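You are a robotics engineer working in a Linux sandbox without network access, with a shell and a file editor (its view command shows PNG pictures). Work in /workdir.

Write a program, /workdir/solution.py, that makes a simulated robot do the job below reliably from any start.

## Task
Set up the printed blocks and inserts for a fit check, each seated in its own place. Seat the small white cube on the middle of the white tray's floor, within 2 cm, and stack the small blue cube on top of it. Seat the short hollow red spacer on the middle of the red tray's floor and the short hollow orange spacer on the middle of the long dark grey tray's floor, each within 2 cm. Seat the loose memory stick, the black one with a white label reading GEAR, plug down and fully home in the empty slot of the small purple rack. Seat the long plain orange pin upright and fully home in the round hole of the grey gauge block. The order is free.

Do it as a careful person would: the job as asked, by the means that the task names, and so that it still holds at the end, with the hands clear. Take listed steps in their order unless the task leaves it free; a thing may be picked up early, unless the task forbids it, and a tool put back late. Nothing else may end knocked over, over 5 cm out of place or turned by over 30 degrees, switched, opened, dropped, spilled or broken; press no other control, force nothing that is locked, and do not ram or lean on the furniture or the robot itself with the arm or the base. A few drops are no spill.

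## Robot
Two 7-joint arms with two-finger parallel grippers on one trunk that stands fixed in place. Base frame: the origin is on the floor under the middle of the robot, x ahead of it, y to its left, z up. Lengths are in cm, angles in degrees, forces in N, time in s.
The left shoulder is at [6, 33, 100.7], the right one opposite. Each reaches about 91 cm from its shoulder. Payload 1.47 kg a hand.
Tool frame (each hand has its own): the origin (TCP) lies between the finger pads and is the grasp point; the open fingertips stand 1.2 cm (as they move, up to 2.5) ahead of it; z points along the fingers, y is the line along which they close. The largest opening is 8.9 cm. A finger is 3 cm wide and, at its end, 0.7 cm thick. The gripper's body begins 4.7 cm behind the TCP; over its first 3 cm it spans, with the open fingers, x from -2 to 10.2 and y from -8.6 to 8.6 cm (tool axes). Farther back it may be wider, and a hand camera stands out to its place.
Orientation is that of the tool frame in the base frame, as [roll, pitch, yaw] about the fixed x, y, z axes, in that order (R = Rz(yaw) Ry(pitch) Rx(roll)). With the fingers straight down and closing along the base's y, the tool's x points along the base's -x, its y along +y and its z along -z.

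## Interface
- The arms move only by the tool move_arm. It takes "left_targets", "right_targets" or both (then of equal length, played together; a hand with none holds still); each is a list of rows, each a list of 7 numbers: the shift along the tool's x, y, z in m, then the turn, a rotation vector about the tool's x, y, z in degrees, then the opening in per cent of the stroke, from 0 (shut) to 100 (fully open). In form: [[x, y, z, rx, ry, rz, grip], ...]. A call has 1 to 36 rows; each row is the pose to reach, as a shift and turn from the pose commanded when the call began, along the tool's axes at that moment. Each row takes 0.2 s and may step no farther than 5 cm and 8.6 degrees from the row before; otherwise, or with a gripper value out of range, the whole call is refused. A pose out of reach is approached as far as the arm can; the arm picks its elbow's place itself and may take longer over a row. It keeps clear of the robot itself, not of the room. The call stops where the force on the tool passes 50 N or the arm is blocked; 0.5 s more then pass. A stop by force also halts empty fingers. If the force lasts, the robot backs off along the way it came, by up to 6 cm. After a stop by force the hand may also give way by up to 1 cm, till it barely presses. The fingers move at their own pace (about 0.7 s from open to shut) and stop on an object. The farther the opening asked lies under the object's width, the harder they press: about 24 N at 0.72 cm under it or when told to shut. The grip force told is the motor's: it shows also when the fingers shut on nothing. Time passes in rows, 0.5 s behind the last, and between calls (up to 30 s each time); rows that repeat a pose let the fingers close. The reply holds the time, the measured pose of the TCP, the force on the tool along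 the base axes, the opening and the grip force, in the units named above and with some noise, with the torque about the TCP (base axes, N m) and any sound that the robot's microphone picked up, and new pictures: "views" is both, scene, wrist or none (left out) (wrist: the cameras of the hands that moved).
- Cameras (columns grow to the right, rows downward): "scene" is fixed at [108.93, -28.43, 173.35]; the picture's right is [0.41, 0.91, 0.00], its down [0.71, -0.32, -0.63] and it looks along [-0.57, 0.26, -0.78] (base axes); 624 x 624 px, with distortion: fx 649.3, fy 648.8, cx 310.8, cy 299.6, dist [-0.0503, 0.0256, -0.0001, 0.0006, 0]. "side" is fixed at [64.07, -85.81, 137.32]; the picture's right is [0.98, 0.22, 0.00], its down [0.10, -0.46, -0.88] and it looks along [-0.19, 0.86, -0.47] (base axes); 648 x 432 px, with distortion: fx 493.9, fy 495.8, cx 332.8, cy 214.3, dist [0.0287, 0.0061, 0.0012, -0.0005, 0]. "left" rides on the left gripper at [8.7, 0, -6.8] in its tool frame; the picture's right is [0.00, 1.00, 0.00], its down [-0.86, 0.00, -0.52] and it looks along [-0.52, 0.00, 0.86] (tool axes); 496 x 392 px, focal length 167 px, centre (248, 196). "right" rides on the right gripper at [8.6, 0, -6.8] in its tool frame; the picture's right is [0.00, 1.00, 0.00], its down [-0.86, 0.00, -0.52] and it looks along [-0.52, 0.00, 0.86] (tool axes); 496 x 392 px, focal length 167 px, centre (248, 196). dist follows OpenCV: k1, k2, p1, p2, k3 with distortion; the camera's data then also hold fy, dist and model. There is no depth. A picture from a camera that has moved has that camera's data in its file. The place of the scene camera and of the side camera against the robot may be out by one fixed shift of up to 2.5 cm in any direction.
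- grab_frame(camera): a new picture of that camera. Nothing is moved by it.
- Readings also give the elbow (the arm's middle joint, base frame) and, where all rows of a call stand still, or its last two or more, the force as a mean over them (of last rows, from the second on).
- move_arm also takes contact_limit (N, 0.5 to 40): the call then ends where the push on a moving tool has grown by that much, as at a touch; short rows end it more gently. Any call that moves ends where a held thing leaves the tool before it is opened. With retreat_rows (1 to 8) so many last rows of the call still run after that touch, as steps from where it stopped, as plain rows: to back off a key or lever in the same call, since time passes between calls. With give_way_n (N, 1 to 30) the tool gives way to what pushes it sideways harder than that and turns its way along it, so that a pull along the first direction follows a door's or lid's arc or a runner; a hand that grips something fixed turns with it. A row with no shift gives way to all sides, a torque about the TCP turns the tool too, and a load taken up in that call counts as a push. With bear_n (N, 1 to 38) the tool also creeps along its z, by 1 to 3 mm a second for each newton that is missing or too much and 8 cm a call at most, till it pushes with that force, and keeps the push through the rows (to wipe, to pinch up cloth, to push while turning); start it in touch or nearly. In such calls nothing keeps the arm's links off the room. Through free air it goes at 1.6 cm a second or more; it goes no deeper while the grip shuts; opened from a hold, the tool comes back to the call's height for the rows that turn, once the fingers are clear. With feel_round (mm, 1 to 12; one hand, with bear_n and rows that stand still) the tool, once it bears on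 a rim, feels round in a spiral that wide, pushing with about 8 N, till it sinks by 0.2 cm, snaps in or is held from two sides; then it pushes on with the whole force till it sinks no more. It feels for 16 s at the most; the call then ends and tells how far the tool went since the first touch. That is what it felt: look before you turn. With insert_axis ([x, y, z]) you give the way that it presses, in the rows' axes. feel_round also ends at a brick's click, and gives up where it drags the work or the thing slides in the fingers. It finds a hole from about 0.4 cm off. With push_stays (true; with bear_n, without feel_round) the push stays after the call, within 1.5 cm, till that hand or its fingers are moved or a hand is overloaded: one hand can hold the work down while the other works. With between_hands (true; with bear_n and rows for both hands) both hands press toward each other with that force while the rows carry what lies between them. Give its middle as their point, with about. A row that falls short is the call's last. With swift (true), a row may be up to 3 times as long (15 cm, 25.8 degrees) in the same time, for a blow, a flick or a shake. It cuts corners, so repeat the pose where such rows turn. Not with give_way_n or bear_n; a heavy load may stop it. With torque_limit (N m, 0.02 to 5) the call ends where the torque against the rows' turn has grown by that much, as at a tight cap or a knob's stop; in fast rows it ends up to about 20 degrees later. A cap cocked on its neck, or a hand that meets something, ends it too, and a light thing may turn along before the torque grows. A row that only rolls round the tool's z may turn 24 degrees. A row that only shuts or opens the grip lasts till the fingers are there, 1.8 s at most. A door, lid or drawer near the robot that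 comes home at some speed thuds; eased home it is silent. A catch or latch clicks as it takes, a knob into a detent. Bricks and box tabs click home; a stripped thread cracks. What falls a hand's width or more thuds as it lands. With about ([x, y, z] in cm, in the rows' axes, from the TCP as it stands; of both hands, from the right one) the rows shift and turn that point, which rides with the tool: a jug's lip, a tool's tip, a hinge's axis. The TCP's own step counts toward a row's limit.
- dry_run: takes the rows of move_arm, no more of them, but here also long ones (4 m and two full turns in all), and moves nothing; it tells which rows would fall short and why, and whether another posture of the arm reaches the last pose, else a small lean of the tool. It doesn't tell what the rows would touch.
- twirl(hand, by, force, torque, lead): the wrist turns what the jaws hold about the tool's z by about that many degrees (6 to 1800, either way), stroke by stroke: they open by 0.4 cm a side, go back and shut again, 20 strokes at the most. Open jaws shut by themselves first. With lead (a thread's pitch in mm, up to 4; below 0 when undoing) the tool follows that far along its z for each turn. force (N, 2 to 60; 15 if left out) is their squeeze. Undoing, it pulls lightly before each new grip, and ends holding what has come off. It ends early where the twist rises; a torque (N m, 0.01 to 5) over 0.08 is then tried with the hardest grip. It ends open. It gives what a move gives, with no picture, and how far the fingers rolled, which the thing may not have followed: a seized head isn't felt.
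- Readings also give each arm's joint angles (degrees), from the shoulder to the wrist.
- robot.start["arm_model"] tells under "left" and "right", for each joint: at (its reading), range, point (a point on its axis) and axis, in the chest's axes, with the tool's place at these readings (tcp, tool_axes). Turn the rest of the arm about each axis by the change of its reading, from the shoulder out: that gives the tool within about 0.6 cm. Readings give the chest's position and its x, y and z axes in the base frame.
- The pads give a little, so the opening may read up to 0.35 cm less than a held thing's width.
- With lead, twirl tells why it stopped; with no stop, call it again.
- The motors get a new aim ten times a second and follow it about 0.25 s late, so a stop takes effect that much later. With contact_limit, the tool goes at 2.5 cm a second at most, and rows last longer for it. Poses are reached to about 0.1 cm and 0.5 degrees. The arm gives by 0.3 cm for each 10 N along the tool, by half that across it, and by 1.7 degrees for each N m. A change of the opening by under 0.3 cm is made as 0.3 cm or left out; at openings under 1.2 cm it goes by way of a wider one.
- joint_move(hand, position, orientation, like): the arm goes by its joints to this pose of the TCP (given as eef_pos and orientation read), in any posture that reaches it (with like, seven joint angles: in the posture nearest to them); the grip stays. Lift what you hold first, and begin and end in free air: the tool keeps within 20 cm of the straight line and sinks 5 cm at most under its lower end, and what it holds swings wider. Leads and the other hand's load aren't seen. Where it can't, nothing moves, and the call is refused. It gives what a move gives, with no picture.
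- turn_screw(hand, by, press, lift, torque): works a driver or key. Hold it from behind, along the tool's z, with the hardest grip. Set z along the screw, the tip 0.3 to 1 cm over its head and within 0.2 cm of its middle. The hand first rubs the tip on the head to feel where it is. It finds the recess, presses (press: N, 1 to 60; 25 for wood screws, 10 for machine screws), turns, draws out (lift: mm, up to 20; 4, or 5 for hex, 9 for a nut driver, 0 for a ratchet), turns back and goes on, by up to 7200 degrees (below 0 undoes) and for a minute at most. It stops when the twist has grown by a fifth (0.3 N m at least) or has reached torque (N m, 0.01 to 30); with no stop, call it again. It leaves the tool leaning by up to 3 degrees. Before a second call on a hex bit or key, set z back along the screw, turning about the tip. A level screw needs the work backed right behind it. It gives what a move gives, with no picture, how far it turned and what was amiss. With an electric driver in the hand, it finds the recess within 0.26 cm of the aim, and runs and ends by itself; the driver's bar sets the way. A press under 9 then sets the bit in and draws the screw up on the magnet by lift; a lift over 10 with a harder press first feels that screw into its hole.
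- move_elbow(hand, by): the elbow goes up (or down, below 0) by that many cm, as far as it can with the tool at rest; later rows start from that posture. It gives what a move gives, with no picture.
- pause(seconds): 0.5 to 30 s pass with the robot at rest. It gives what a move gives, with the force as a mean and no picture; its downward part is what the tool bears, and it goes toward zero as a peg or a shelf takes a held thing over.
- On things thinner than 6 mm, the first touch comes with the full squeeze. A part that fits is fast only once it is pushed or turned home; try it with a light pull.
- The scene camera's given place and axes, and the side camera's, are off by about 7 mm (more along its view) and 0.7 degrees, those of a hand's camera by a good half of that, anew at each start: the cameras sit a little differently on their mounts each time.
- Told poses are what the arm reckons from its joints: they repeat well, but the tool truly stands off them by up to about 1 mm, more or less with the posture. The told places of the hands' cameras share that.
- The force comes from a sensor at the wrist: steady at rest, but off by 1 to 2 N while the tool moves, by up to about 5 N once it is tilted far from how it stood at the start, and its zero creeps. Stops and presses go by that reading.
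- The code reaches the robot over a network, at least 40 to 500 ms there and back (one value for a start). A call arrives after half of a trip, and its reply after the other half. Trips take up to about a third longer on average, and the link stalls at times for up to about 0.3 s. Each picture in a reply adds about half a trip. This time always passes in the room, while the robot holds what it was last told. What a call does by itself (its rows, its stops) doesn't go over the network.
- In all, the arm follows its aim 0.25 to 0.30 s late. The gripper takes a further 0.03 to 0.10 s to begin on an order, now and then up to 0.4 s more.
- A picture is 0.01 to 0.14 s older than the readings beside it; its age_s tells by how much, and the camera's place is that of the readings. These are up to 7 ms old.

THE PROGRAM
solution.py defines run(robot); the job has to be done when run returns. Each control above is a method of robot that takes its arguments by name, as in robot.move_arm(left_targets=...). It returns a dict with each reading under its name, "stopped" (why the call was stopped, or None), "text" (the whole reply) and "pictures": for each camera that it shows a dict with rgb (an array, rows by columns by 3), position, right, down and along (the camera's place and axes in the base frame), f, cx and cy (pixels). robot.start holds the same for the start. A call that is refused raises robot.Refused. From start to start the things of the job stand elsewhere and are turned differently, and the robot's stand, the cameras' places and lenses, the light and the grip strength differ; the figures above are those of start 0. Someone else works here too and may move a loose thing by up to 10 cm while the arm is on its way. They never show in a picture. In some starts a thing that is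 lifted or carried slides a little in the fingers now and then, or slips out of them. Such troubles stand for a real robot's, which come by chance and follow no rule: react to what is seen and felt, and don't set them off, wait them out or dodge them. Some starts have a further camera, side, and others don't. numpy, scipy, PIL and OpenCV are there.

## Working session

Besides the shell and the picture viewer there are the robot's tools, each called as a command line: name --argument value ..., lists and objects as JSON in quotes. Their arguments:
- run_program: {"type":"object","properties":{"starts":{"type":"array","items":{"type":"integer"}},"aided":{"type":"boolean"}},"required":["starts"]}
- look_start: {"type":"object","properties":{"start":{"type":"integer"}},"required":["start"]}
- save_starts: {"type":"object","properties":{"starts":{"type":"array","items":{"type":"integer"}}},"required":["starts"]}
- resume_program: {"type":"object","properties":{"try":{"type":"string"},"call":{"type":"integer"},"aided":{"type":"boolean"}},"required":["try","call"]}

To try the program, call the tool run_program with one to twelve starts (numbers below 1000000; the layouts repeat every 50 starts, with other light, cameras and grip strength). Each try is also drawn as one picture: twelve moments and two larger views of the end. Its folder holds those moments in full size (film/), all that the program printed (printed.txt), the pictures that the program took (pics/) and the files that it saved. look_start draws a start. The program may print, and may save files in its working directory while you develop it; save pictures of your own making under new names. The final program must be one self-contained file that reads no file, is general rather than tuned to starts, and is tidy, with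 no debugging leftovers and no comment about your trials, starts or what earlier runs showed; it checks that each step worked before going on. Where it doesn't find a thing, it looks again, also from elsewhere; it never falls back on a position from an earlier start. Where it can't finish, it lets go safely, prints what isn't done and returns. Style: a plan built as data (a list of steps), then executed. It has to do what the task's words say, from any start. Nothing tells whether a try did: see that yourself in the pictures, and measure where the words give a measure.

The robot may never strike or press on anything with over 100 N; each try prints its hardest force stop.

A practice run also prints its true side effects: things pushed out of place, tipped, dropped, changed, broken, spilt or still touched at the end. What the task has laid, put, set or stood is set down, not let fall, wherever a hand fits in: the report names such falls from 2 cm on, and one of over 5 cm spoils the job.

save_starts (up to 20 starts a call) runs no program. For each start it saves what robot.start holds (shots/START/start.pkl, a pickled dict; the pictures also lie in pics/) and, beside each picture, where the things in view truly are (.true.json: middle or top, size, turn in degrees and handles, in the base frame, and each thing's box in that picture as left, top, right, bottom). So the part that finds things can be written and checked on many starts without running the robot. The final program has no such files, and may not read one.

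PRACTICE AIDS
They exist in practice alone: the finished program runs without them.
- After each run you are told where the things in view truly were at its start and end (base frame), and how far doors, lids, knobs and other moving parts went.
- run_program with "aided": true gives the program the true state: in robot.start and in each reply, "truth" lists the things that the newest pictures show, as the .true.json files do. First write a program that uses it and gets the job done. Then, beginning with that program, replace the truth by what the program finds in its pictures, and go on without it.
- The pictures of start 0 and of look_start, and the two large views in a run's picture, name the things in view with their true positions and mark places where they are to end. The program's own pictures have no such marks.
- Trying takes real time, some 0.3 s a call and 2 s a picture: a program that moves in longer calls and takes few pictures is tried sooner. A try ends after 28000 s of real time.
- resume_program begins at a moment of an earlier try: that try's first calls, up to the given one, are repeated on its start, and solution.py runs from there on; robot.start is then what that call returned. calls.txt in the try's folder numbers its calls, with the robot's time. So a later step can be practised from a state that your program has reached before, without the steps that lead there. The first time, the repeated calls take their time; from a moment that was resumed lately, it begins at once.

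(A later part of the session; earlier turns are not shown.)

View /workdir/g.png

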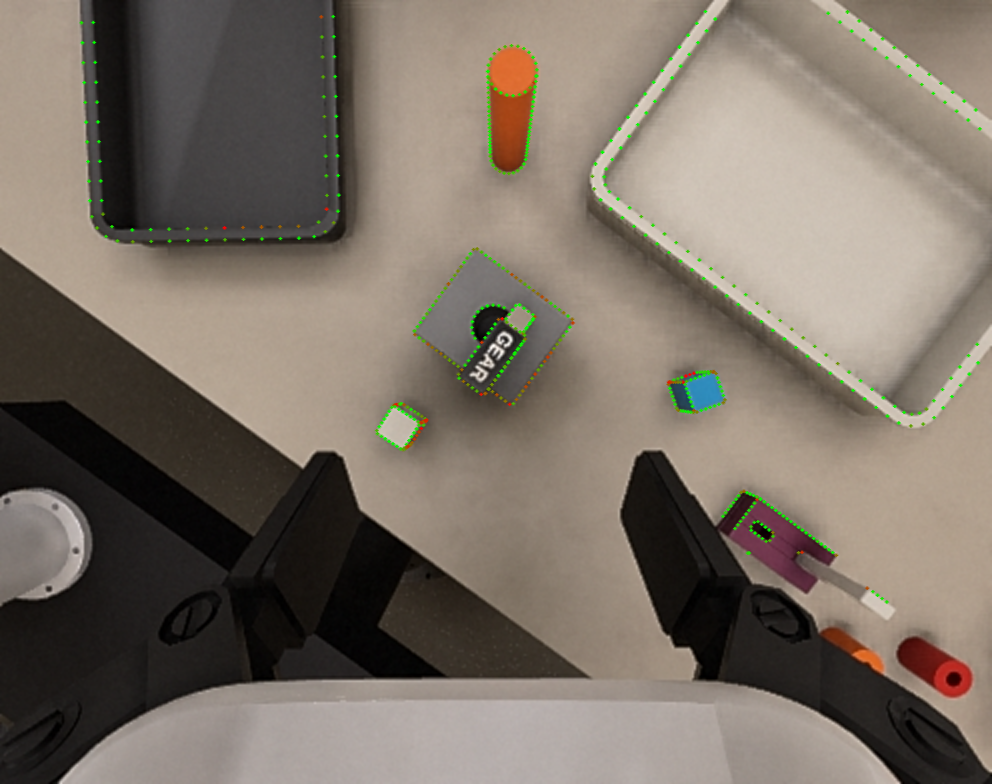

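```bash
cd /workdir && wc -l parts/*.py && cat parts/a_geometry.py parts/b_arm.py
```

```text
  272 parts/a_geometry.py
  132 parts/b_arm.py
  202 parts/c_scene.py
   52 parts/c_truth.py
  401 parts/c_vision.py
  586 parts/d_job.py
 1645 total
"""Sets up the printed blocks and inserts for a fit check.

Lengths are in cm and angles in degrees. Places are in the base frame unless a name says otherwise.
"""
from contextlib import contextmanager, suppress
from dataclasses import dataclass, replace
from functools import cache, cached_property
from typing import Callable

import cv2
import numpy as np
from scipy import ndimage
from scipy.spatial.transform import Rotation


class Mishap(Exception):
    """Something did not go as planned, and the step has to be begun again."""


class DeadEnd(Mishap):
    """A mishap after which only a new survey of the bench can help."""


@contextmanager
def reported(what):
    """Tells of a failure of any kind, and lets the job go on."""
    try:
        yield
    except Exception as failure:
        print(f"{what}: {failure}")


def first(entry):
    return entry[0]


# ------------------------------------------------------------------------------------------ poses

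UP = np.array([0.0, 0.0, 1.0])


def wrap(angle, period=360):
    return (angle + period / 2) % period - period / 2


def level(heading):
    """The level unit vector with this heading."""
    return np.array([np.cos(np.radians(heading)), np.sin(np.radians(heading)), 0.0])


@dataclass(frozen=True, eq=False)
class Pose:
    """Where a thing or a hand is. Its own y axis is always level.

    At lean 0 its z axis points up and its x axis along the heading. Leaning swings its foot (a hand's
    fingers) toward the heading, so at lean 90 it lies flat. A hand's camera is on its +x side.
    """
    at: np.ndarray
    heading: float = 0.0
    lean: float = 0.0

    @cached_property
    def axes(self):
        ahead, side = level(self.heading), level(self.heading + 90)
        cos, sin = np.cos(np.radians(self.lean)), np.sin(np.radians(self.lean))
        return np.column_stack([cos * ahead + sin * UP, side, cos * UP - sin * ahead])

    @property
    def lying(self):
        return bool(abs(self.lean) > 45)

    def place(self, points):
        """Takes points from this pose's own axes into the base frame."""
        return self.at + np.asarray(points, float) @ self.axes.T

    def local(self, points):
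        return (np.asarray(points, float) - self.at) @ self.axes

    def moved(self, shift):
        return replace(self, at=self.at + shift)

    def raised(self, height):
        return self.moved([0, 0, height])

    def way_to(self, other, step, turn):
        """Evenly spaced poses up to the other one, at most step and turn apart."""
        shift, swing, tip = other.at - self.at, other.heading - self.heading, other.lean - self.lean
        count = max(1, int(np.ceil(max(np.linalg.norm(shift) / step, np.hypot(swing, tip) / turn))))
        return [Pose(self.at + t * shift, self.heading + t * swing, self.lean + t * tip)
                for t in np.arange(1, count + 1) / count]

    def carried(self, hold):
        """The pose of a thing that this hand has in that hold (its pose in the hand's own axes)."""
        return Pose(self.place(hold.at), self.heading + hold.heading, self.lean + hold.lean)

    def carrier(self, hold):
        """The pose of the hand that has this thing in that hold."""
        hand = Pose(self.at, self.heading - hold.heading, self.lean - hold.lean)
        return hand.moved(-hand.axes @ hold.at)


# ----------------------------------------------------------------------------------------- things

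def outline(length, width, radius=0.0, corner_points=5):
    """The corners, anticlockwise, of a rectangle whose corners are rounded with this radius."""
    turns = np.linspace(0, 90, corner_points) if radius else [0]
    signs = [(1, 1), (-1, 1), (-1, -1), (1, -1)]
    return np.array([np.multiply(sign, [length / 2 - radius, width / 2 - radius]) + radius * level(90 * k + turn)[:2]
                     for k, sign in enumerate(signs) for turn in turns])


def circle(diameter):
    return np.array([diameter / 2 * level(turn)[:2] for turn in range(0, 360, 15)])


@dataclass(frozen=True, eq=False)
class Prism:
    """A convex part of a thing, in the thing's own axes."""
    ring: np.ndarray
    bottom: float
    top: float
    colour: str
    hollow: np.ndarray = None       # the ring of a hole or a tray's inside
    floor: float = None             # how high a tray's inside lies

    @cached_property
    def corners(self):
        return np.array([[x, y, z] for z in (self.bottom, self.top) for x, y in self.ring])


@dataclass(frozen=True, eq=False)
class Kind:
    """The make of a thing. Its own origin is its middle, and its z axis points up when it stands."""
    size: tuple
    parts: tuple
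    period: float                   # it looks the same after a turn by this much; 0 if it is round
    leans: tuple = (0,)             # the ways it can rest
    bare: float = None              # how much of its foot the fingers leave free; None if it is not to be lifted

    def half_height(self, lean):
        return self.size[2 if abs(lean) < 45 else 0] / 2

    @cached_property
    def corners(self):
        return np.vstack([part.corners for part in self.parts])


def cube(colour):
    return Kind((2, 2, 2), (Prism(outline(2, 2), -1, 1, colour),), period=90, bare=0.3)


def rod(colour, height, bare, hollow=None):
    part = Prism(circle(2.4), -height / 2, height / 2, colour, hollow)
    return Kind((2.4, 2.4, height), (part,), period=0, leans=(0, 90), bare=bare)


def tray(colour, width, length, height):
    inside = outline(width - 1.4, length - 1.4, 1.2)
    part = Prism(outline(width, length, 1.9), -height / 2, height / 2, colour, inside, TRAY_FLOOR - height / 2)
    return Kind((width, length, height), (part,), period=180)


TRAY_FLOOR = 0.35
SLOT = np.array([0, 1.7])           # the rack's empty slot; the other stick stands opposite
KINDS = {
    "white tray": tray("white", 16.85, 24.85, 3.0),
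    "red tray": tray("red", 13.85, 15.85, 3.5),
    "dark tray": tray("dark", 14.85, 34.85, 2.5),
    "gauge": Kind((6, 7, 3.5), (Prism(outline(6, 7), -1.75, 1.75, "grey", circle(2.5)),), period=180),
    "rack": Kind((3.2, 6.4, 1.4), (Prism(outline(3.2, 6.4), -0.7, 0.7, "purple", outline(0.7, 1.5) + SLOT),
                                   Prism(outline(0.8, 1.8) - SLOT, 0.9, 4.9, "white")), period=360),
    "pin": rod("orange", 6, bare=3.5),
    "stick": Kind((0.8, 1.8, 5.2), (Prism(outline(0.8, 1.8), -1.4, 2.6, "black"),
                                    Prism(outline(0.45, 1.2), -2.6, -1.4, "steel")), period=180, leans=(90,), bare=2.0),
    "white cube": cube("white"),
    "blue cube": cube("blue"),
    "red spacer": rod("red", 2, bare=0.3, hollow=circle(1.0)),
    "orange spacer": rod("orange", 2, bare=0.3, hollow=circle(1.0)),
}
# Where a thing's middle is when it is home in a hole, in the axes of what has the hole.
HOMES = {"stick": ("rack", (*SLOT, 2.3)), "pin": ("gauge", (0, 0, 1.75))}


# -------------------------------------------------------------------------- the hand and its room

OPEN = 8.88
FINGER_TIP = 2.5                    # how far the tips stand ahead of the TCP unless they are wide open
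FINGER_HALF_WIDTH = 1.5
CAMERA = np.array([8.7, 0, 6.8])    # in the hand's own axes


def hand_boxes(opening):
    """Boxes round the hand, as low and high corners in its own axes."""
    gap = opening / 2
    tip = -np.interp(opening, [4.5, OPEN], [FINGER_TIP, 1.2])
    finger = [((-1.5, gap, tip), (1.5, gap + 0.7, tip + 1.3)),
              ((-1.5, gap, tip + 1.3), (1.5, gap + 1.0, tip + 3.6)),
              ((-1.7, gap, tip + 3.6), (1.7, gap + 2.6, 3.5)),
              ((-2.0, 1.0, 3.5), (2.0, gap + 4.5, 8.5))]
    mirrored = [((x0, -y1, z0), (x1, -y0, z1)) for (x0, y0, z0), (x1, y1, z1) in finger]
    body = [((-2.7, -5.5, 4.4), (2.7, 5.5, 8.0)), ((-4.1, -5.5, 8.0), (4.1, 5.5, 28.0)),
            ((-6.2, -1.9, 7.8), (-3.5, 1.9, 12.3)), ((7.3, -1.8, 6.0), (11.6, 1.8, 10.0)),
            ((3.7, -1.8, 8.0), (9.5, 1.8, 12.8))]
    return np.array(finger + mirrored + body)


def skin(low, high, spacing):
    """Points all over the faces of a box."""
    ticks = [np.linspace(a, b, 1 + int(np.ceil((b - a) / spacing))) for a, b in zip(low, high)]
    points = np.stack(np.meshgrid(*ticks), -1).reshape(-1, 3)
    return points[((points == low) | (points == high)).any(1)]


@cache
def hand_points(opening):
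    return np.vstack([skin(low, high, 0.5 if low[2] < 0 else 1.2) for low, high in hand_boxes(opening)])


CLEARANCE = 1.3                     # how high over things a hand or its load passes
CELL = 0.2                          # the maps of the bench have cells of this size
MAP_ORIGIN = np.array([15.0, -85.0])
MAP_SHAPE = (450, 850)


def cells(points):
    index = np.clip(np.rint((points[..., :2] - MAP_ORIGIN) / CELL).astype(int), 0, np.subtract(MAP_SHAPE, 1))
    return index[..., 0], index[..., 1]


def fill(picture, points, value):
    """Sets the cells of a map that lie under a convex body."""
    hull = cv2.convexHull(np.float32((points[:, :2] - MAP_ORIGIN)[:, ::-1] / CELL))
    cv2.fillConvexPoly(picture, np.int32(np.rint(hull * 16)), float(value), shift=4)


def height_map(ground, poses):
    """The ground with these things standing on it."""
    heights = ground.copy()
    for name, pose in poses.items():
        for part in KINDS[name].parts:
            own, corners = np.zeros_like(heights), pose.place(part.corners)
            fill(own, corners, corners[:, 2].max())
            if part.floor is not None:
                floor = pose.place([[x, y, part.floor] for x, y in part.hollow - 0.6 * np.sign(part.hollow)])
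                fill(own, floor, floor[0, 2])
            np.maximum(heights, own, out=heights)
    return heights


def disc(radius):
    return cv2.getStructuringElement(cv2.MORPH_ELLIPSE, (2 * round(radius / CELL) + 1,) * 2)


class Terrain:
    """Tells how much room there is round points above a height map."""
    MARGINS = (2.0, 1.0, 0.6, 0.2)

    def __init__(self, heights):
        self.heights = heights
        self.widened = [cv2.dilate(heights, disc(margin)) for margin in self.MARGINS]

    def room(self, points):
        """How far the points could be moved sideways without touching; 0 if they are not clear."""
        under = cells(points)
        return next((margin for margin, heights in zip(self.MARGINS, self.widened)
                     if (points[:, 2] > heights[under]).all()), 0)

    def lift_needed(self, points):
        """How far the points have to go up to be well clear of everything."""
        return (self.widened[0][cells(points)] + CLEARANCE - points[:, 2]).max()


# ------------------------------------------------------------------------------------------- arms

class Arm:
    """One arm. Every move is laid out from the measured pose, and checked."""
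    FLIP = np.diag([1.0, -1.0, -1.0])       # from a hand's own axes to the tool's
    MOST_ROWS = 36
    WRIST_BACK, WRIST_ASIDE, STRETCH = 24.7, 7.6, 63.0

    def __init__(self, robot, hand):
        self.robot, self.hand, self.reading = robot, hand, robot.start
        self.shoulder = np.add(robot.start["chest position"],
                               robot.start["arm_model"][hand]["point"][0] @ np.array(robot.start["chest axes"]))
        self.side = np.sign(self.shoulder[1])
        camera = robot.start["pictures"][hand]
        self.mount = np.array([camera[key] for key in ("right", "down", "along")]) @ (camera["position"] - self.read("eef_pos"))
        self.mount_error = np.zeros(6)      # the camera's true shift and turn against its told place, in its own axes
        self.opening, self.easy_posture = OPEN, None
        self.heading = self.bearing(self.read("eef_pos"))
        self.heading = self.pose.heading

    def read(self, what):
        return np.array(self.reading[f"{self.hand}_{what}"], float)

    @property
    def tool_axes(self):
        return Rotation.from_euler("xyz", self.read("orientation"), degrees=True).as_matrix()

    @property
    def pose(self):
        _, side, up = (self.tool_axes @ self.FLIP).T
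        heading = self.heading + wrap(np.degrees(np.arctan2(-side[0], side[1])) - self.heading)
        return Pose(self.read("eef_pos"), heading, np.degrees(np.arctan2(-up @ level(heading), up[2])))

    def bearing(self, at):
        return np.degrees(np.arctan2(at[1] - self.shoulder[1], at[0] - self.shoulder[0]))

    def unwound(self, pose):
        """The same pose, with the heading that the wrist reaches without a full turn."""
        bearing = self.bearing(pose.at)
        return replace(pose, heading=bearing + wrap(pose.heading - bearing))

    def strain(self, pose):
        """How awkward a pose is for this arm; infinite if it is out of reach."""
        x, y, z = pose.local(self.shoulder)
        stretch = np.hypot(np.hypot(x, y) - self.WRIST_ASIDE, z - self.WRIST_BACK)
        if stretch > self.STRETCH:
            return np.inf
        twist = wrap(pose.heading - self.bearing(pose.at))
        return (twist / 70) ** 2 + (max(stretch - 55, 0) / 4) ** 2 + (max(25 - stretch, 0) / 4) ** 2

    def rows(self, poses):
        at, axes = self.read("eef_pos"), self.tool_axes
        turns = Rotation.from_matrix([axes.T @ pose.axes @ self.FLIP for pose in poses]).as_rotvec(degrees=True)
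        return [[*map(float, (pose.at - at) @ axes / 100), *map(float, turn), self.grip_percent]
                for pose, turn in zip(poses, turns)]

    @property
    def grip_percent(self):
        return float(100 * self.opening / OPEN)

    def can_follow(self, *legs):
        """Whether it could go through these lists of poses, one after the other."""
        poses = [pose for leg in legs for pose in leg[::-(1 + len(leg) // 16)][::-1]]
        try:
            reply = self.robot.dry_run(**{f"{self.hand}_targets": self.rows(poses)})
        except self.robot.Refused:
            return False
        return not any("fall short" in key for key in reply)

    def send(self, rows, **options):
        try:
            self.reading = self.robot.move_arm(**{f"{self.hand}_targets": rows}, **options)
        except self.robot.Refused as refusal:
            raise Mishap(f"a move was refused: {refusal}") from None
        self.heading = self.pose.heading
        return self.reading["stopped"]

    def follow(self, poses, **options):
        """Goes through the poses; returns why it stopped early, or None."""
        for begin in range(0, len(poses), self.MOST_ROWS):
            batch = poses[begin:begin + self.MOST_ROWS]
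            self.heading = (self.heading + batch[-1].heading) / 2
            if stopped := self.send(self.rows(batch), **options):
                return stopped
        if len(self.pose.way_to(poses[-1], 1, 3)) > 1:
            raise Mishap(f"the {self.hand} hand fell short of its pose")
        return None

    def go(self, poses):
        if stopped := self.follow(poses):
            raise Mishap(stopped)

    def move(self, pose, step=3.0):
        self.go(self.pose.way_to(pose, step, 7))

    def rise(self, height):
        self.move(self.pose.raised(height), step=1.0)

    def lower(self, pose, past=0.0, slow=1.0, force=3.5):
        """Goes down to a pose and so far past it, slowly at the end; returns how high over it a touch came, or None."""
        near = pose.raised(min(slow, self.pose.at[2] - pose.at[2]))
        stopped = self.follow(self.pose.way_to(near, 0.5, 3) + near.way_to(pose.raised(-past), 0.08, 3), contact_limit=force)
        return self.pose.at[2] - pose.at[2] if stopped else None

    def stand(self, rows=1, **options):
        return self.send([[0.0] * 6 + [self.grip_percent]] * rows, **options)

    def grip(self, opening):
        self.opening = opening
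        self.stand()

    def holds(self, width):
        return self.opening == 0 and abs(self.read("grip_width") - width + 0.1) < 0.35

    def is_over(self, pose):
        return len(self.pose.way_to(pose.raised(self.pose.at[2] - pose.at[2]), 2.5, 10)) == 1

    def look(self):
        self.stand(views="wrist")
        return View(self)

    def untangle(self):
        """At rest in free air: goes back to the posture that the arm had there the first time, if it has drifted."""
        angles = self.read("joint angles")
        if self.easy_posture is None:
            self.easy_posture = angles
        if np.abs(angles - self.easy_posture).max() > 35:
            with suppress(self.robot.Refused):
                self.reading = self.robot.joint_move(hand=self.hand, position=self.read("eef_pos").tolist(), like=self.easy_posture.tolist(),
                                                     orientation=self.read("orientation").tolist())
```

```bash
cd /workdir && cat parts/d_job.py
```

```text
# --------------------------------------------------------------------------------------- planning

HOVER = 7.0                         # a hand looks from this high over where it takes a thing
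SKIM = 0.2                          # the fingers stay this far over what a lying thing rests on
PLAYS = (1.1, 0.7, 0.3)             # gaps to choose from between each finger and the thing
SHIFTS = (0, -0.6, 0.6, -1.1, 1.1)  # and how far the fingers may stand off its middle where it is cramped
EASY_REACH = 48.0                   # so far from its shoulder, a hand can lean any way
ANY_HEADING = tuple(range(0, 360, 15))


@dataclass(frozen=True)
class Goal:
    """The poses, all equally good, in which a thing may end."""
    poses: list
    depth: float = 0.0              # how far it then is down a hole


@dataclass(frozen=True)
class Load:
    """A thing in a hand."""
    name: str
    hold: Pose

    @cached_property
    def corners(self):
        return self.hold.place(KINDS[self.name].corners)

    @cached_property
    def width(self):
        return round(float(np.ptp(self.corners[:, 1])), 1)

    @property
    def outline(self):
        return np.vstack([hand_points(self.width), self.corners])


@dataclass(frozen=True)
class Route:
    """One way for one arm to bring a thing to its goal."""
    arm: Arm
    load: Load
    play: float
    pick: Pose                      # the hand's pose at the beginning
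    leave: Pose                     # and at the end
    cost: float


def same_poses(kind, pose):
    """The poses that describe a resting thing just as well."""
    if pose.lying:
        return [pose, replace(pose, heading=pose.heading + 180, lean=-pose.lean if kind.period else pose.lean)]
    return [replace(pose, heading=pose.heading + turn) for turn in range(0, 360, kind.period or 15)]


@cache
def grips(name, resting, stand_up):
    """For each way to turn the hand to a thing that rests at this lean: its grips as cost, load and play, best first.

    A thing is stood up from a grip near its head. Any other may be taken askew or by its ends as a last resort.
    """
    kind, pose = KINDS[name], Pose(np.zeros(3), 0, resting)
    if stand_up:
        manners = [(0, lean) for lean in (45, 50, 55) if resting > 0]
    else:
        manners = [(0, lean) for lean in (0, 15, 30, 40)] + [(90 if pose.lying else 45, 0)]
    groups = []
    for twist, lean in manners:
        sin, cos = np.sin(np.radians(lean)), np.cos(np.radians(lean))
        up = (SKIM if pose.lying else kind.bare) + FINGER_HALF_WIDTH * sin - kind.half_height(resting)
        ahead = kind.size[2] / 2 - kind.bare - FINGER_HALF_WIDTH * cos if stand_up else 1.1 * sin
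        group = []
        for shift in SHIFTS[:1] if stand_up else SHIFTS:
            tips = Pose((ahead + shift * (1 - sin)) * level(twist) + up * UP, twist, lean)
            hand = tips.moved(FINGER_TIP * tips.axes[:, 2])
            load = Load(name, Pose(hand.local(pose.at), -twist, resting - lean))
            group += [(0.5 / play + 1.3 * abs(shift) + 2.5 * bool(twist), load, play) for play in PLAYS]
        groups.append(sorted(group, key=first))
    return groups


def tightness(terrain, load, pose, play, depth=0.0):
    """How cramped a hand is with its fingers about a resting thing; infinite if either does not fit there."""
    kind = KINDS[load.name]
    body = pose.raised(depth + 0.3).place(np.vstack([kind.corners * [0.6, 0.6, 1], [0, 0, -kind.size[2] / 2]]))
    room = terrain.room(pose.carrier(load.hold).place(hand_points(load.width + 2 * play)))
    return 0.6 / room if room and (body[:, 2] > terrain.heights[cells(body)]).all() else np.inf


def roomiest(terrain, pose, group):
    """The grip of a group that is best among what stands round the thing."""
    best = np.inf, None, None
    for cost, load, play in group:
        if cost < best[0]:
            best = min(best, (cost + tightness(terrain, load, pose, play), load, play), key=first)
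    return best


def endings(terrain, arm, load, goal):
    """The poses of a goal in which an arm can leave its load, with their costs, best first."""
    found = []
    for pose in goal.poses:
        hand = pose.carrier(load.hold)
        strain = max(arm.strain(hand), arm.strain(hand.raised(HOVER + goal.depth)))
        if strain < np.inf and abs(hand.lean) < 65:
            found.append((strain + tightness(terrain, load, pose, PLAYS[-1], goal.depth), pose))
    return sorted((entry for entry in found if entry[0] < np.inf), key=first)


def routes(terrain, arms, name, start, goal):
    """The ways to bring a thing from where it rests to a goal with one grip, best first."""
    stand_up = start.lying and not goal.poses[0].lying
    liked_lean = 50 if stand_up else 10 if goal.depth else 30
    best_endings = cache(lambda arm, load: endings(terrain, arm, load, goal)[:2])
    found = []
    for pose in same_poses(KINDS[name], start):
        for group in grips(name, pose.lean, stand_up):
            tight, load, play = roomiest(terrain, pose, group)
            for arm in arms if load else ():
                pick, now = arm.unwound(pose.carrier(load.hold)), arm.pose
                detour = abs(pick.heading - now.heading) / 60 + abs(pick.lean - now.lean) / 30 + np.linalg.norm(pick.at - now.at) / 50
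                cost = tight + max(arm.strain(pick), arm.strain(pick.raised(HOVER))) + abs(pick.lean - liked_lean) / 20 + min(detour, 0.8)
                if cost < np.inf:
                    found += [Route(arm, load, play, pick, end.carrier(load.hold), cost + more) for more, end in best_endings(arm, load)]
    return sorted(found, key=lambda route: route.cost)


def drawn_in(arm, pose):
    """This pose, brought to where the arm reaches it at any lean, but kept over the bench."""
    out = (pose.at - arm.shoulder) * [1, 1, 0]
    ahead = max(out[0] * min(1, EASY_REACH / np.linalg.norm(out)), min(out[0], 0.75 * EASY_REACH))
    aside = np.sign(out[1]) * min(abs(out[1]), np.sqrt(max(0, EASY_REACH ** 2 - ahead ** 2)))
    return pose.moved([ahead, aside, 0] - out)


def way(terrain, arm, start, target, load=None):
    """The poses on the way to a target, clear of everything.

    An empty hand crosses at one height. A load goes slowly, and only as high as it must, so that a fall is short.
    """
    points, pace, slope = (load.outline, 1.5, 0.6) if load else (hand_points(OPEN), 3.0, 0)

    def through(*stops):
        return [pose for a, b in zip(stops, stops[1:]) for pose in a.way_to(b, pace, 6)]

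    target = arm.unwound(target)
    across = [start, *through(start, target)]
    if any(arm.strain(pose) == np.inf for pose in across):
        across = [start, *through(start, drawn_in(arm, start), drawn_in(arm, target), target)]
    needed = np.array([pose.at[2] + terrain.lift_needed(pose.place(points)) for pose in across])
    order = np.arange(len(across))
    heights = (needed - slope * pace * abs(order - order[:, None])).max(1)
    across = [pose.raised(max(0, height - pose.at[2])) for pose, height in zip(across, heights)]
    return through(start, across[0]) + across[1:] + through(across[-1], target)


# ---------------------------------------------------------------------------------------- the job

# Where the hands look from at first: ahead, aside and over the bench, heading (the left hand's) and lean.
SURVEY = [(44, 32, 26, -90, 20), (36, 24, 26, 0, 35)]
# Where they look for a thing that is lost, once its last place has shown nothing.
SWEEP = [(x, y) for y in (0, -25, 25, -48, 48) for x in (42, 62)]
# Where a plug is tried, across and along the slot from where that was seen.
TAPS = sorted(((0.18 * i, 0.22 * j) for i in range(-5, 6) for j in range(-1, 2)), key=lambda tap: np.hypot(tap[0], 2 * tap[1]))


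class Job:
    def __init__(self, robot):
        self.arms = [Arm(robot, "left"), Arm(robot, "right")]
        self.outsets = [arm.pose for arm in self.arms]
        self.scene = Scene(self.arms, [View(arm) for arm in self.arms])
        self.load = self.carrier = None     # what is being carried, and by which arm

    # Moving about

    def load_of(self, arm):
        return self.load if arm is self.carrier else None

    def clear_pose(self, arm, pose):
        """This pose, raised till the hand is well clear of everything."""
        points = self.load.outline if self.load_of(arm) else hand_points(OPEN)
        return pose.raised(max(0, self.scene.terrain().lift_needed(pose.place(points))))

    def way(self, arm, target):
        return way(self.scene.terrain(), arm, arm.pose, target, self.load_of(arm))

    def travel(self, arm, target):
        arm.go(self.way(arm, target))

    def park(self, arm):
        spot = Pose(arm.shoulder * [1, 1, 0] + [21, 19 * arm.side, self.scene.bench + 30], 0, 10)
        if np.linalg.norm(arm.pose.at - spot.at) > 3:
            self.travel(arm, spot)
            arm.untangle()

    def make_way_for(self, arm):
        for other in self.arms:
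            if other is not arm:
                self.park(other)

    # Looking

    def look(self, arm):
        view = arm.look()
        self.scene.balance([view])
        return view

    @property
    def in_hand(self):
        return {self.load.name: self.carrier.pose.carried(self.load.hold)} if self.load else {}

    def check(self, name, view):
        self.scene.check(name, view, self.in_hand)
        return name in self.scene.tracks

    def inspect(self, point, aside=0):
        """Takes a close view of a point on the bench, with whichever hand suits; None if neither gets there."""
        options = []
        for arm in self.arms:
            heading = arm.bearing(point)
            over = np.array([*point[:2], self.scene.bench + 23]) + aside * level(heading + 90)
            for lean, back in ((30, 3), (10, -3), (40, 10), (45, 20)):
                eye = Pose(over - back * level(heading), heading, lean)
                hand = self.clear_pose(arm, eye.moved(-eye.axes @ CAMERA))
                cost = arm.strain(hand) + abs(back - 3) / 5 + (hand.place(CAMERA)[2] - eye.at[2]) / 3
                options.append((cost + np.linalg.norm(hand.at - arm.pose.at) / 40, arm, hand))
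        for cost, arm, hand in sorted(options, key=first):
            if cost < np.inf:
                self.make_way_for(arm)
                if arm.can_follow(self.way(arm, hand)):
                    self.travel(arm, hand)
                    return self.look(arm)
        return None

    def searching_views(self, names):
        """Yields close views, first round where these things should be and then everywhere, till all are found."""
        leads = [(self.scene.last[name].at, aside) for name in names if name in self.scene.last for aside in (-7, 7, 0)]
        for point, aside in leads + [(point, 0) for point in SWEEP]:
            if set(names) & set(self.scene.missing) and (view := self.inspect(point, aside)):
                yield view

    def survey(self):
        """Finds everything that is not tracked yet, and maps the rest of the bench."""
        scene, views = self.scene, []
        for arm, outset in zip(self.arms, self.outsets):
            stands = [Pose(np.array([ahead, aside * arm.side, scene.bench + height]), heading * arm.side, lean)
                      for ahead, aside, height, heading, lean in SURVEY]
            for stand in (outset, *stands):
                self.travel(arm, stand)
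                views.append(arm.look())
        scene.balance(views)
        if not scene.tracks:
            scene.calibrate(views)
        scene.discover([name for name in scene.missing if KINDS[name].bare is None], views)
        for base, _ in HOMES.values():
            if (pose := scene.poses.get(base) or scene.last.get(base)) and (view := self.inspect(pose.at)):
                views.append(view)
        scene.discover(scene.missing, views)
        for view in self.searching_views(scene.missing):
            views.append(view)
            scene.discover(scene.missing, views)

    def start_afresh(self, keep):
        """Forgets all but these things, with the hands out of the way."""
        for arm in self.arms:
            self.park(arm)
        for name in set(self.scene.tracks) - set(keep):
            self.scene.forget(name)

    def locate(self, name):
        """The pose of a thing, which is searched for if it is not known."""
        views = []
        for view in self.searching_views([name]):
            if views:
                self.scene.find(name, view, views, self.in_hand)
            views.append(view)
        if name not in self.scene.tracks:
            raise DeadEnd(f"the {name} is nowhere to be seen")
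        return self.scene.poses[name]

    def review(self, *names):
        """Looks once more at those of these things that are taken to be in a known place."""
        view = None
        for name in names:
            if pose := self.scene.poses.get(name):
                if view is None or np.linalg.norm((view.at - pose.at)[:2]) > 12:
                    view = self.inspect(pose.at, aside=6)
                if view:
                    self.check(name, view)

    # Choosing how to move a thing

    def route(self, name, goal):
        """The best route that its arm can really follow, or None. One that a hand is already over comes first."""
        start = self.locate(name)
        terrain, around = self.scene.terrain(without=[name]), self.scene.terrain()
        found = routes(terrain, self.arms, name, start, goal)
        for route in sorted(found, key=lambda route: not route.arm.is_over(route.pick))[:20]:
            arm = route.arm
            self.make_way_for(arm)
            there = way(around, arm, arm.pose, route.pick.raised(HOVER))
            if arm.can_follow(there, [route.pick], way(terrain, arm, route.pick, route.leave, route.load)):
                return route
        return None

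    def spare_goal(self, name):
        """Any roomy spot on the bench."""
        kind = KINDS[name]
        return Goal([Pose(spot + [0, 0, kind.half_height(kind.leans[0])], heading, kind.leans[0])
                     for spot in self.scene.free_spots(name) for heading in ANY_HEADING])

    def relay(self, name, goal):
        """A place on the bench that a thing can be brought to and from which it can go on to its goal, or None."""
        kind, start, terrain = KINDS[name], self.locate(name), self.scene.terrain(without=[name])
        rests = [(0, 0)] * (0 in kind.leans) + [(heading, 90) for heading in (-30, 0, 30)] * start.lying
        found = []
        for spot in self.scene.free_spots(name):
            for heading, lean in rests:
                rest = Pose(spot + [0, 0, kind.half_height(lean)], heading, lean)
                there = Goal(same_poses(kind, rest) if lean else [replace(rest, heading=turn) for turn in ANY_HEADING])
                if (to := routes(terrain, self.arms, name, start, there)) and (on := routes(terrain, self.arms, name, rest, goal)):
                    found.append((to[0].cost + on[0].cost, there))
        return next((there for _, there in sorted(found, key=first)[:4] if self.route(name, there)), None)

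    def blocker(self, name, goal):
        """A loose thing without which this one could be brought to its goal, or None."""
        start = self.locate(name)

        def possible(*without):
            return routes(self.scene.terrain(without), self.arms, name, start, goal)

        loose = [other for other in self.scene.tracks if other != name and KINDS[other].bare]
        return None if possible(name) else next((other for other in loose if possible(name, other)), None)

    def prepare(self, name, goal):
        """Sees to it that one grip will do: by a fresh posture, by way of a place on the bench, or by making room."""
        if self.route(name, goal):
            return
        for arm in self.arms:
            self.park(arm)
        if self.route(name, goal):
            return
        if there := self.relay(name, goal):
            self.fetch(name, there)
            self.set_down(lambda: there)
        elif other := self.blocker(name, goal):
            aside = self.spare_goal(other)
            self.fetch(other, aside)
            self.set_down(lambda: aside)

    # Taking and leaving

    def fetch(self, name, goal):
        """Picks a thing up, in a hold that suits the goal, once a look from over it has shown where it is."""
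        seen_by = None
        for _ in range(5):
            route = self.route(name, goal)
            if route is None:
                raise DeadEnd(f"no grip on the {name} suits")
            arm = route.arm
            if seen_by is arm and arm.is_over(route.pick):
                return self.take(route)
            self.travel(arm, self.clear_pose(arm, route.pick.raised(HOVER)))
            seen_by = arm if self.check(name, self.look(arm)) else None
        raise Mishap(f"the {name} does not stay put")

    def take(self, route):
        arm, name = route.arm, route.load.name
        lying = self.scene.poses[name].lying
        arm.opening = route.load.width + 2 * route.play
        arm.move(route.pick.raised(arm.pose.at[2] - route.pick.at[2]))
        self.scene.forget(name)
        touch = arm.lower(route.pick, past=SKIM + 0.4 if lying else 0)
        if touch is not None and touch > 0.4:
            raise Mishap(f"the fingers met something over the {name}")
        if touch is not None or lying:
            arm.move(route.pick.raised(0 if touch is None else touch + SKIM))
        arm.grip(0)
        if not arm.holds(route.load.width):
            raise Mishap(f"the fingers did not close on the {name}")
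        self.load, self.carrier = route.load, arm
        arm.rise(CLEARANCE)

    def check_grip(self):
        if not self.carrier.holds(self.load.width):
            raise Mishap(f"the {self.load.name} is no longer in the fingers")

    def ending(self, goal):
        """The pose in which the load is best left, and the hand's pose for that."""
        arm, hold = self.carrier, self.load.hold
        options = [(cost + min(abs(wrap(end.heading - hold.heading - arm.pose.heading)) / 30, 0.8), end)
                   for cost, end in endings(self.scene.terrain(), arm, self.load, goal)]
        self.make_way_for(arm)
        for _, end in sorted(options, key=first)[:8]:
            hand = arm.unwound(end.carrier(hold))
            if arm.can_follow(self.way(arm, hand.raised(goal.depth + 2)), [hand]):
                return end, hand
        raise Mishap(f"the {self.load.name} cannot be left at its goal")

    def bring(self, goal_of, base=None):
        """Carries the load over its goal, checking its hold and its base there; returns its ending."""
        arm, name = self.carrier, self.load.name
        looked_at = None
        for _ in range(5):
            goal = goal_of()
            end, hand = self.ending(goal)
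            over = hand.raised(goal.depth + 2)
            if looked_at and len(looked_at.way_to(over, 1.5, 10)) == 1:
                self.travel(arm, over)
                self.check_grip()
                return end, hand
            self.travel(arm, self.clear_pose(arm, over.moved(-3.5 * level(over.heading) * (over.lean > -10))))
            view = self.look(arm)
            self.check_grip()
            self.load = Load(name, self.scene.hold_seen(name, self.load.hold, view))
            looked_at = over if base is None or self.check(base, view) else None
        raise Mishap(f"the {name} could not be lined up")

    def release(self, end):
        """Lets go of the load, which rests in about this pose, and checks it from above."""
        arm, name = self.carrier, self.load.name
        self.check_grip()
        self.scene.last[name] = end
        arm.grip(self.load.width + 2 * PLAYS[-1])
        self.load = None
        arm.rise(HOVER)
        arm.grip(OPEN)
        self.check(name, self.look(arm))

    def set_down(self, goal_of, base=None):
        """Lowers the load till it stands, and lets go."""
        end, hand = self.bring(goal_of, base)
        touch = self.carrier.lower(hand, past=0.8)
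        if touch is None or touch > 1.0:
            raise Mishap(f"the {self.load.name} did not touch down where it should")
        self.release(end)

    def push_home(self, end):
        self.carrier.lower(self.carrier.pose, past=0.6, force=8)
        self.release(end)

    def tap_in(self, goal_of, base):
        """Tries the slot with light taps, at the likeliest places first, till the load sinks past the rim."""
        end, hand = self.bring(goal_of, base)
        arm, depth = self.carrier, goal_of().depth
        rim = depth
        for across, along in TAPS[:5] + TAPS:
            aim = hand.moved(across * level(hand.heading) + along * level(hand.heading + 90))
            arm.move(aim.raised(arm.pose.at[2] - aim.at[2]))
            touch = arm.lower(aim, past=0.6, slow=rim + 0.6)
            self.check_grip()
            if touch is None:
                break
            if touch < rim - depth / 2:
                return self.push_home(end)
            rim = max(rim, touch)
            arm.rise(depth + 0.4)
        raise Mishap(f"the {self.load.name} found no way into the {base}")

    def feel_in(self, goal_of, base):
        """Lets the load feel its way into the hole, and pushes it home."""
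        end, hand = self.bring(goal_of, base)
        arm, depth = self.carrier, goal_of().depth
        touch = arm.lower(hand, past=0.6, slow=depth + 0.7)
        self.check_grip()
        if touch is not None and 0.4 < touch < depth + 0.6:
            arm.stand(3, bear_n=10, feel_round=4, insert_axis=(-arm.tool_axes[2]).tolist())
        if arm.pose.at[2] > hand.at[2] + depth / 3:
            raise Mishap(f"the {self.load.name} did not go down the {base}")
        self.push_home(end)

    def still_held(self):
        """Checks the load, if there is one; if it is gone, notes where it should have come down."""
        if self.load:
            arm, name = self.carrier, self.load.name
            arm.stand(2)
            if not arm.holds(self.load.width):
                lean = KINDS[name].leans[0]
                self.scene.last[name] = Pose(np.array([*arm.pose.at[:2], self.scene.bench + KINDS[name].half_height(lean)]), 0, lean)
                self.load = None
        return self.load is not None

    def recover(self):
        """Puts down what is still held, and leaves the hands open and clear of the bench."""
        for _ in range(2):
            if self.still_held():
                with reported("putting down"):
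                    self.carrier.rise(4)
                    aside = self.spare_goal(self.load.name)
                    self.set_down(lambda: aside)
        if self.still_held():
            self.carrier.lower(self.carrier.pose.raised(self.scene.bench + FINGER_TIP - self.carrier.pose.at[2]))
            self.load = None
        for arm in self.arms:
            if arm.opening < OPEN:
                arm.grip(min(OPEN, max(arm.opening, float(arm.read("grip_width")) + 2 * PLAYS[-1])))
                arm.rise(max(0, self.scene.bench + 15 - arm.pose.at[2]))
                arm.grip(OPEN)

    # Steps

    def goal(self, step):
        base = self.locate(step.base)
        at = base.place(step.spot) + [0, 0, KINDS[step.thing].half_height(0) - step.depth]
        return Goal([Pose(at, base.heading + turn) for turn in step.turns], step.depth)

    def done(self, step):
        if step.thing not in self.scene.tracks or step.base not in self.scene.tracks:
            return False
        pose = self.scene.poses[step.thing]
        miss = pose.at - self.goal(step).poses[0].at
        return np.hypot(*miss[:2]) < step.within and abs(miss[2]) < 0.3 and not pose.lying

    def perform(self, step):
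        self.locate(step.thing)
        goal = self.goal(step)
        if self.done(step):
            return
        self.prepare(step.thing, goal)
        self.fetch(step.thing, goal)
        try:
            step.seat(self, lambda: self.goal(step), step.base)
        except Mishap:
            if not self.still_held():
                raise
            self.carrier.rise(step.depth + 2)
            step.seat(self, lambda: self.goal(step), step.base)

    def attempt(self, step):
        for _ in range(5):
            if self.done(step):
                return
            try:
                self.perform(step)
            except Mishap as mishap:
                print(f"{step.thing}: {mishap}")
                self.recover()
                if isinstance(mishap, DeadEnd):
                    return
                self.review(step.thing, step.base)


@dataclass(frozen=True)
class Step:
    thing: str
    base: str                       # what it is to stand on or in
    spot: tuple                     # where on that, in the base's own axes
    seat: Callable
    within: float                   # how far off the spot it may be found to count as done
    depth: float = 0.0              # how far it goes down a hole there
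    turns: tuple = ANY_HEADING      # the headings that it may have against its base


def tray_middle(name):
    return 0, 0, KINDS[name].parts[0].floor


PLAN = [
    Step("white cube", "white tray", tray_middle("white tray"), Job.set_down, within=1.2),
    Step("blue cube", "white cube", (0, 0, 1), Job.set_down, within=0.6),
    Step("red spacer", "red tray", tray_middle("red tray"), Job.set_down, within=1.2),
    Step("orange spacer", "dark tray", tray_middle("dark tray"), Job.set_down, within=1.2),
    Step("stick", "rack", (*SLOT, 0.7), Job.tap_in, within=0.8, depth=1.0, turns=(0, 180)),
    Step("pin", "gauge", (0, 0, 1.75), Job.feel_in, within=0.6, depth=3.0),
]


def run(robot):
    job = Job(robot)
    for _ in range(3):
        with reported("survey"):
            job.survey()
        for step in PLAN:
            with reported(step.thing):
                if all(job.done(earlier) for earlier in PLAN if earlier.thing == step.base):
                    job.attempt(step)
            with reported("letting go"):
                job.recover()
        for step in reversed(PLAN):
            with reported("review"):
                job.review(step.thing, step.base)
        undone = [step.thing for step in PLAN if not job.done(step)]
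        with reported("parking"):
            job.start_afresh(keep=[name for step in PLAN if job.done(step) for name in (step.thing, step.base)])
        if not undone:
            break
    print(f"Not done: {', '.join(undone)}." if undone else "Everything is seated.")
```

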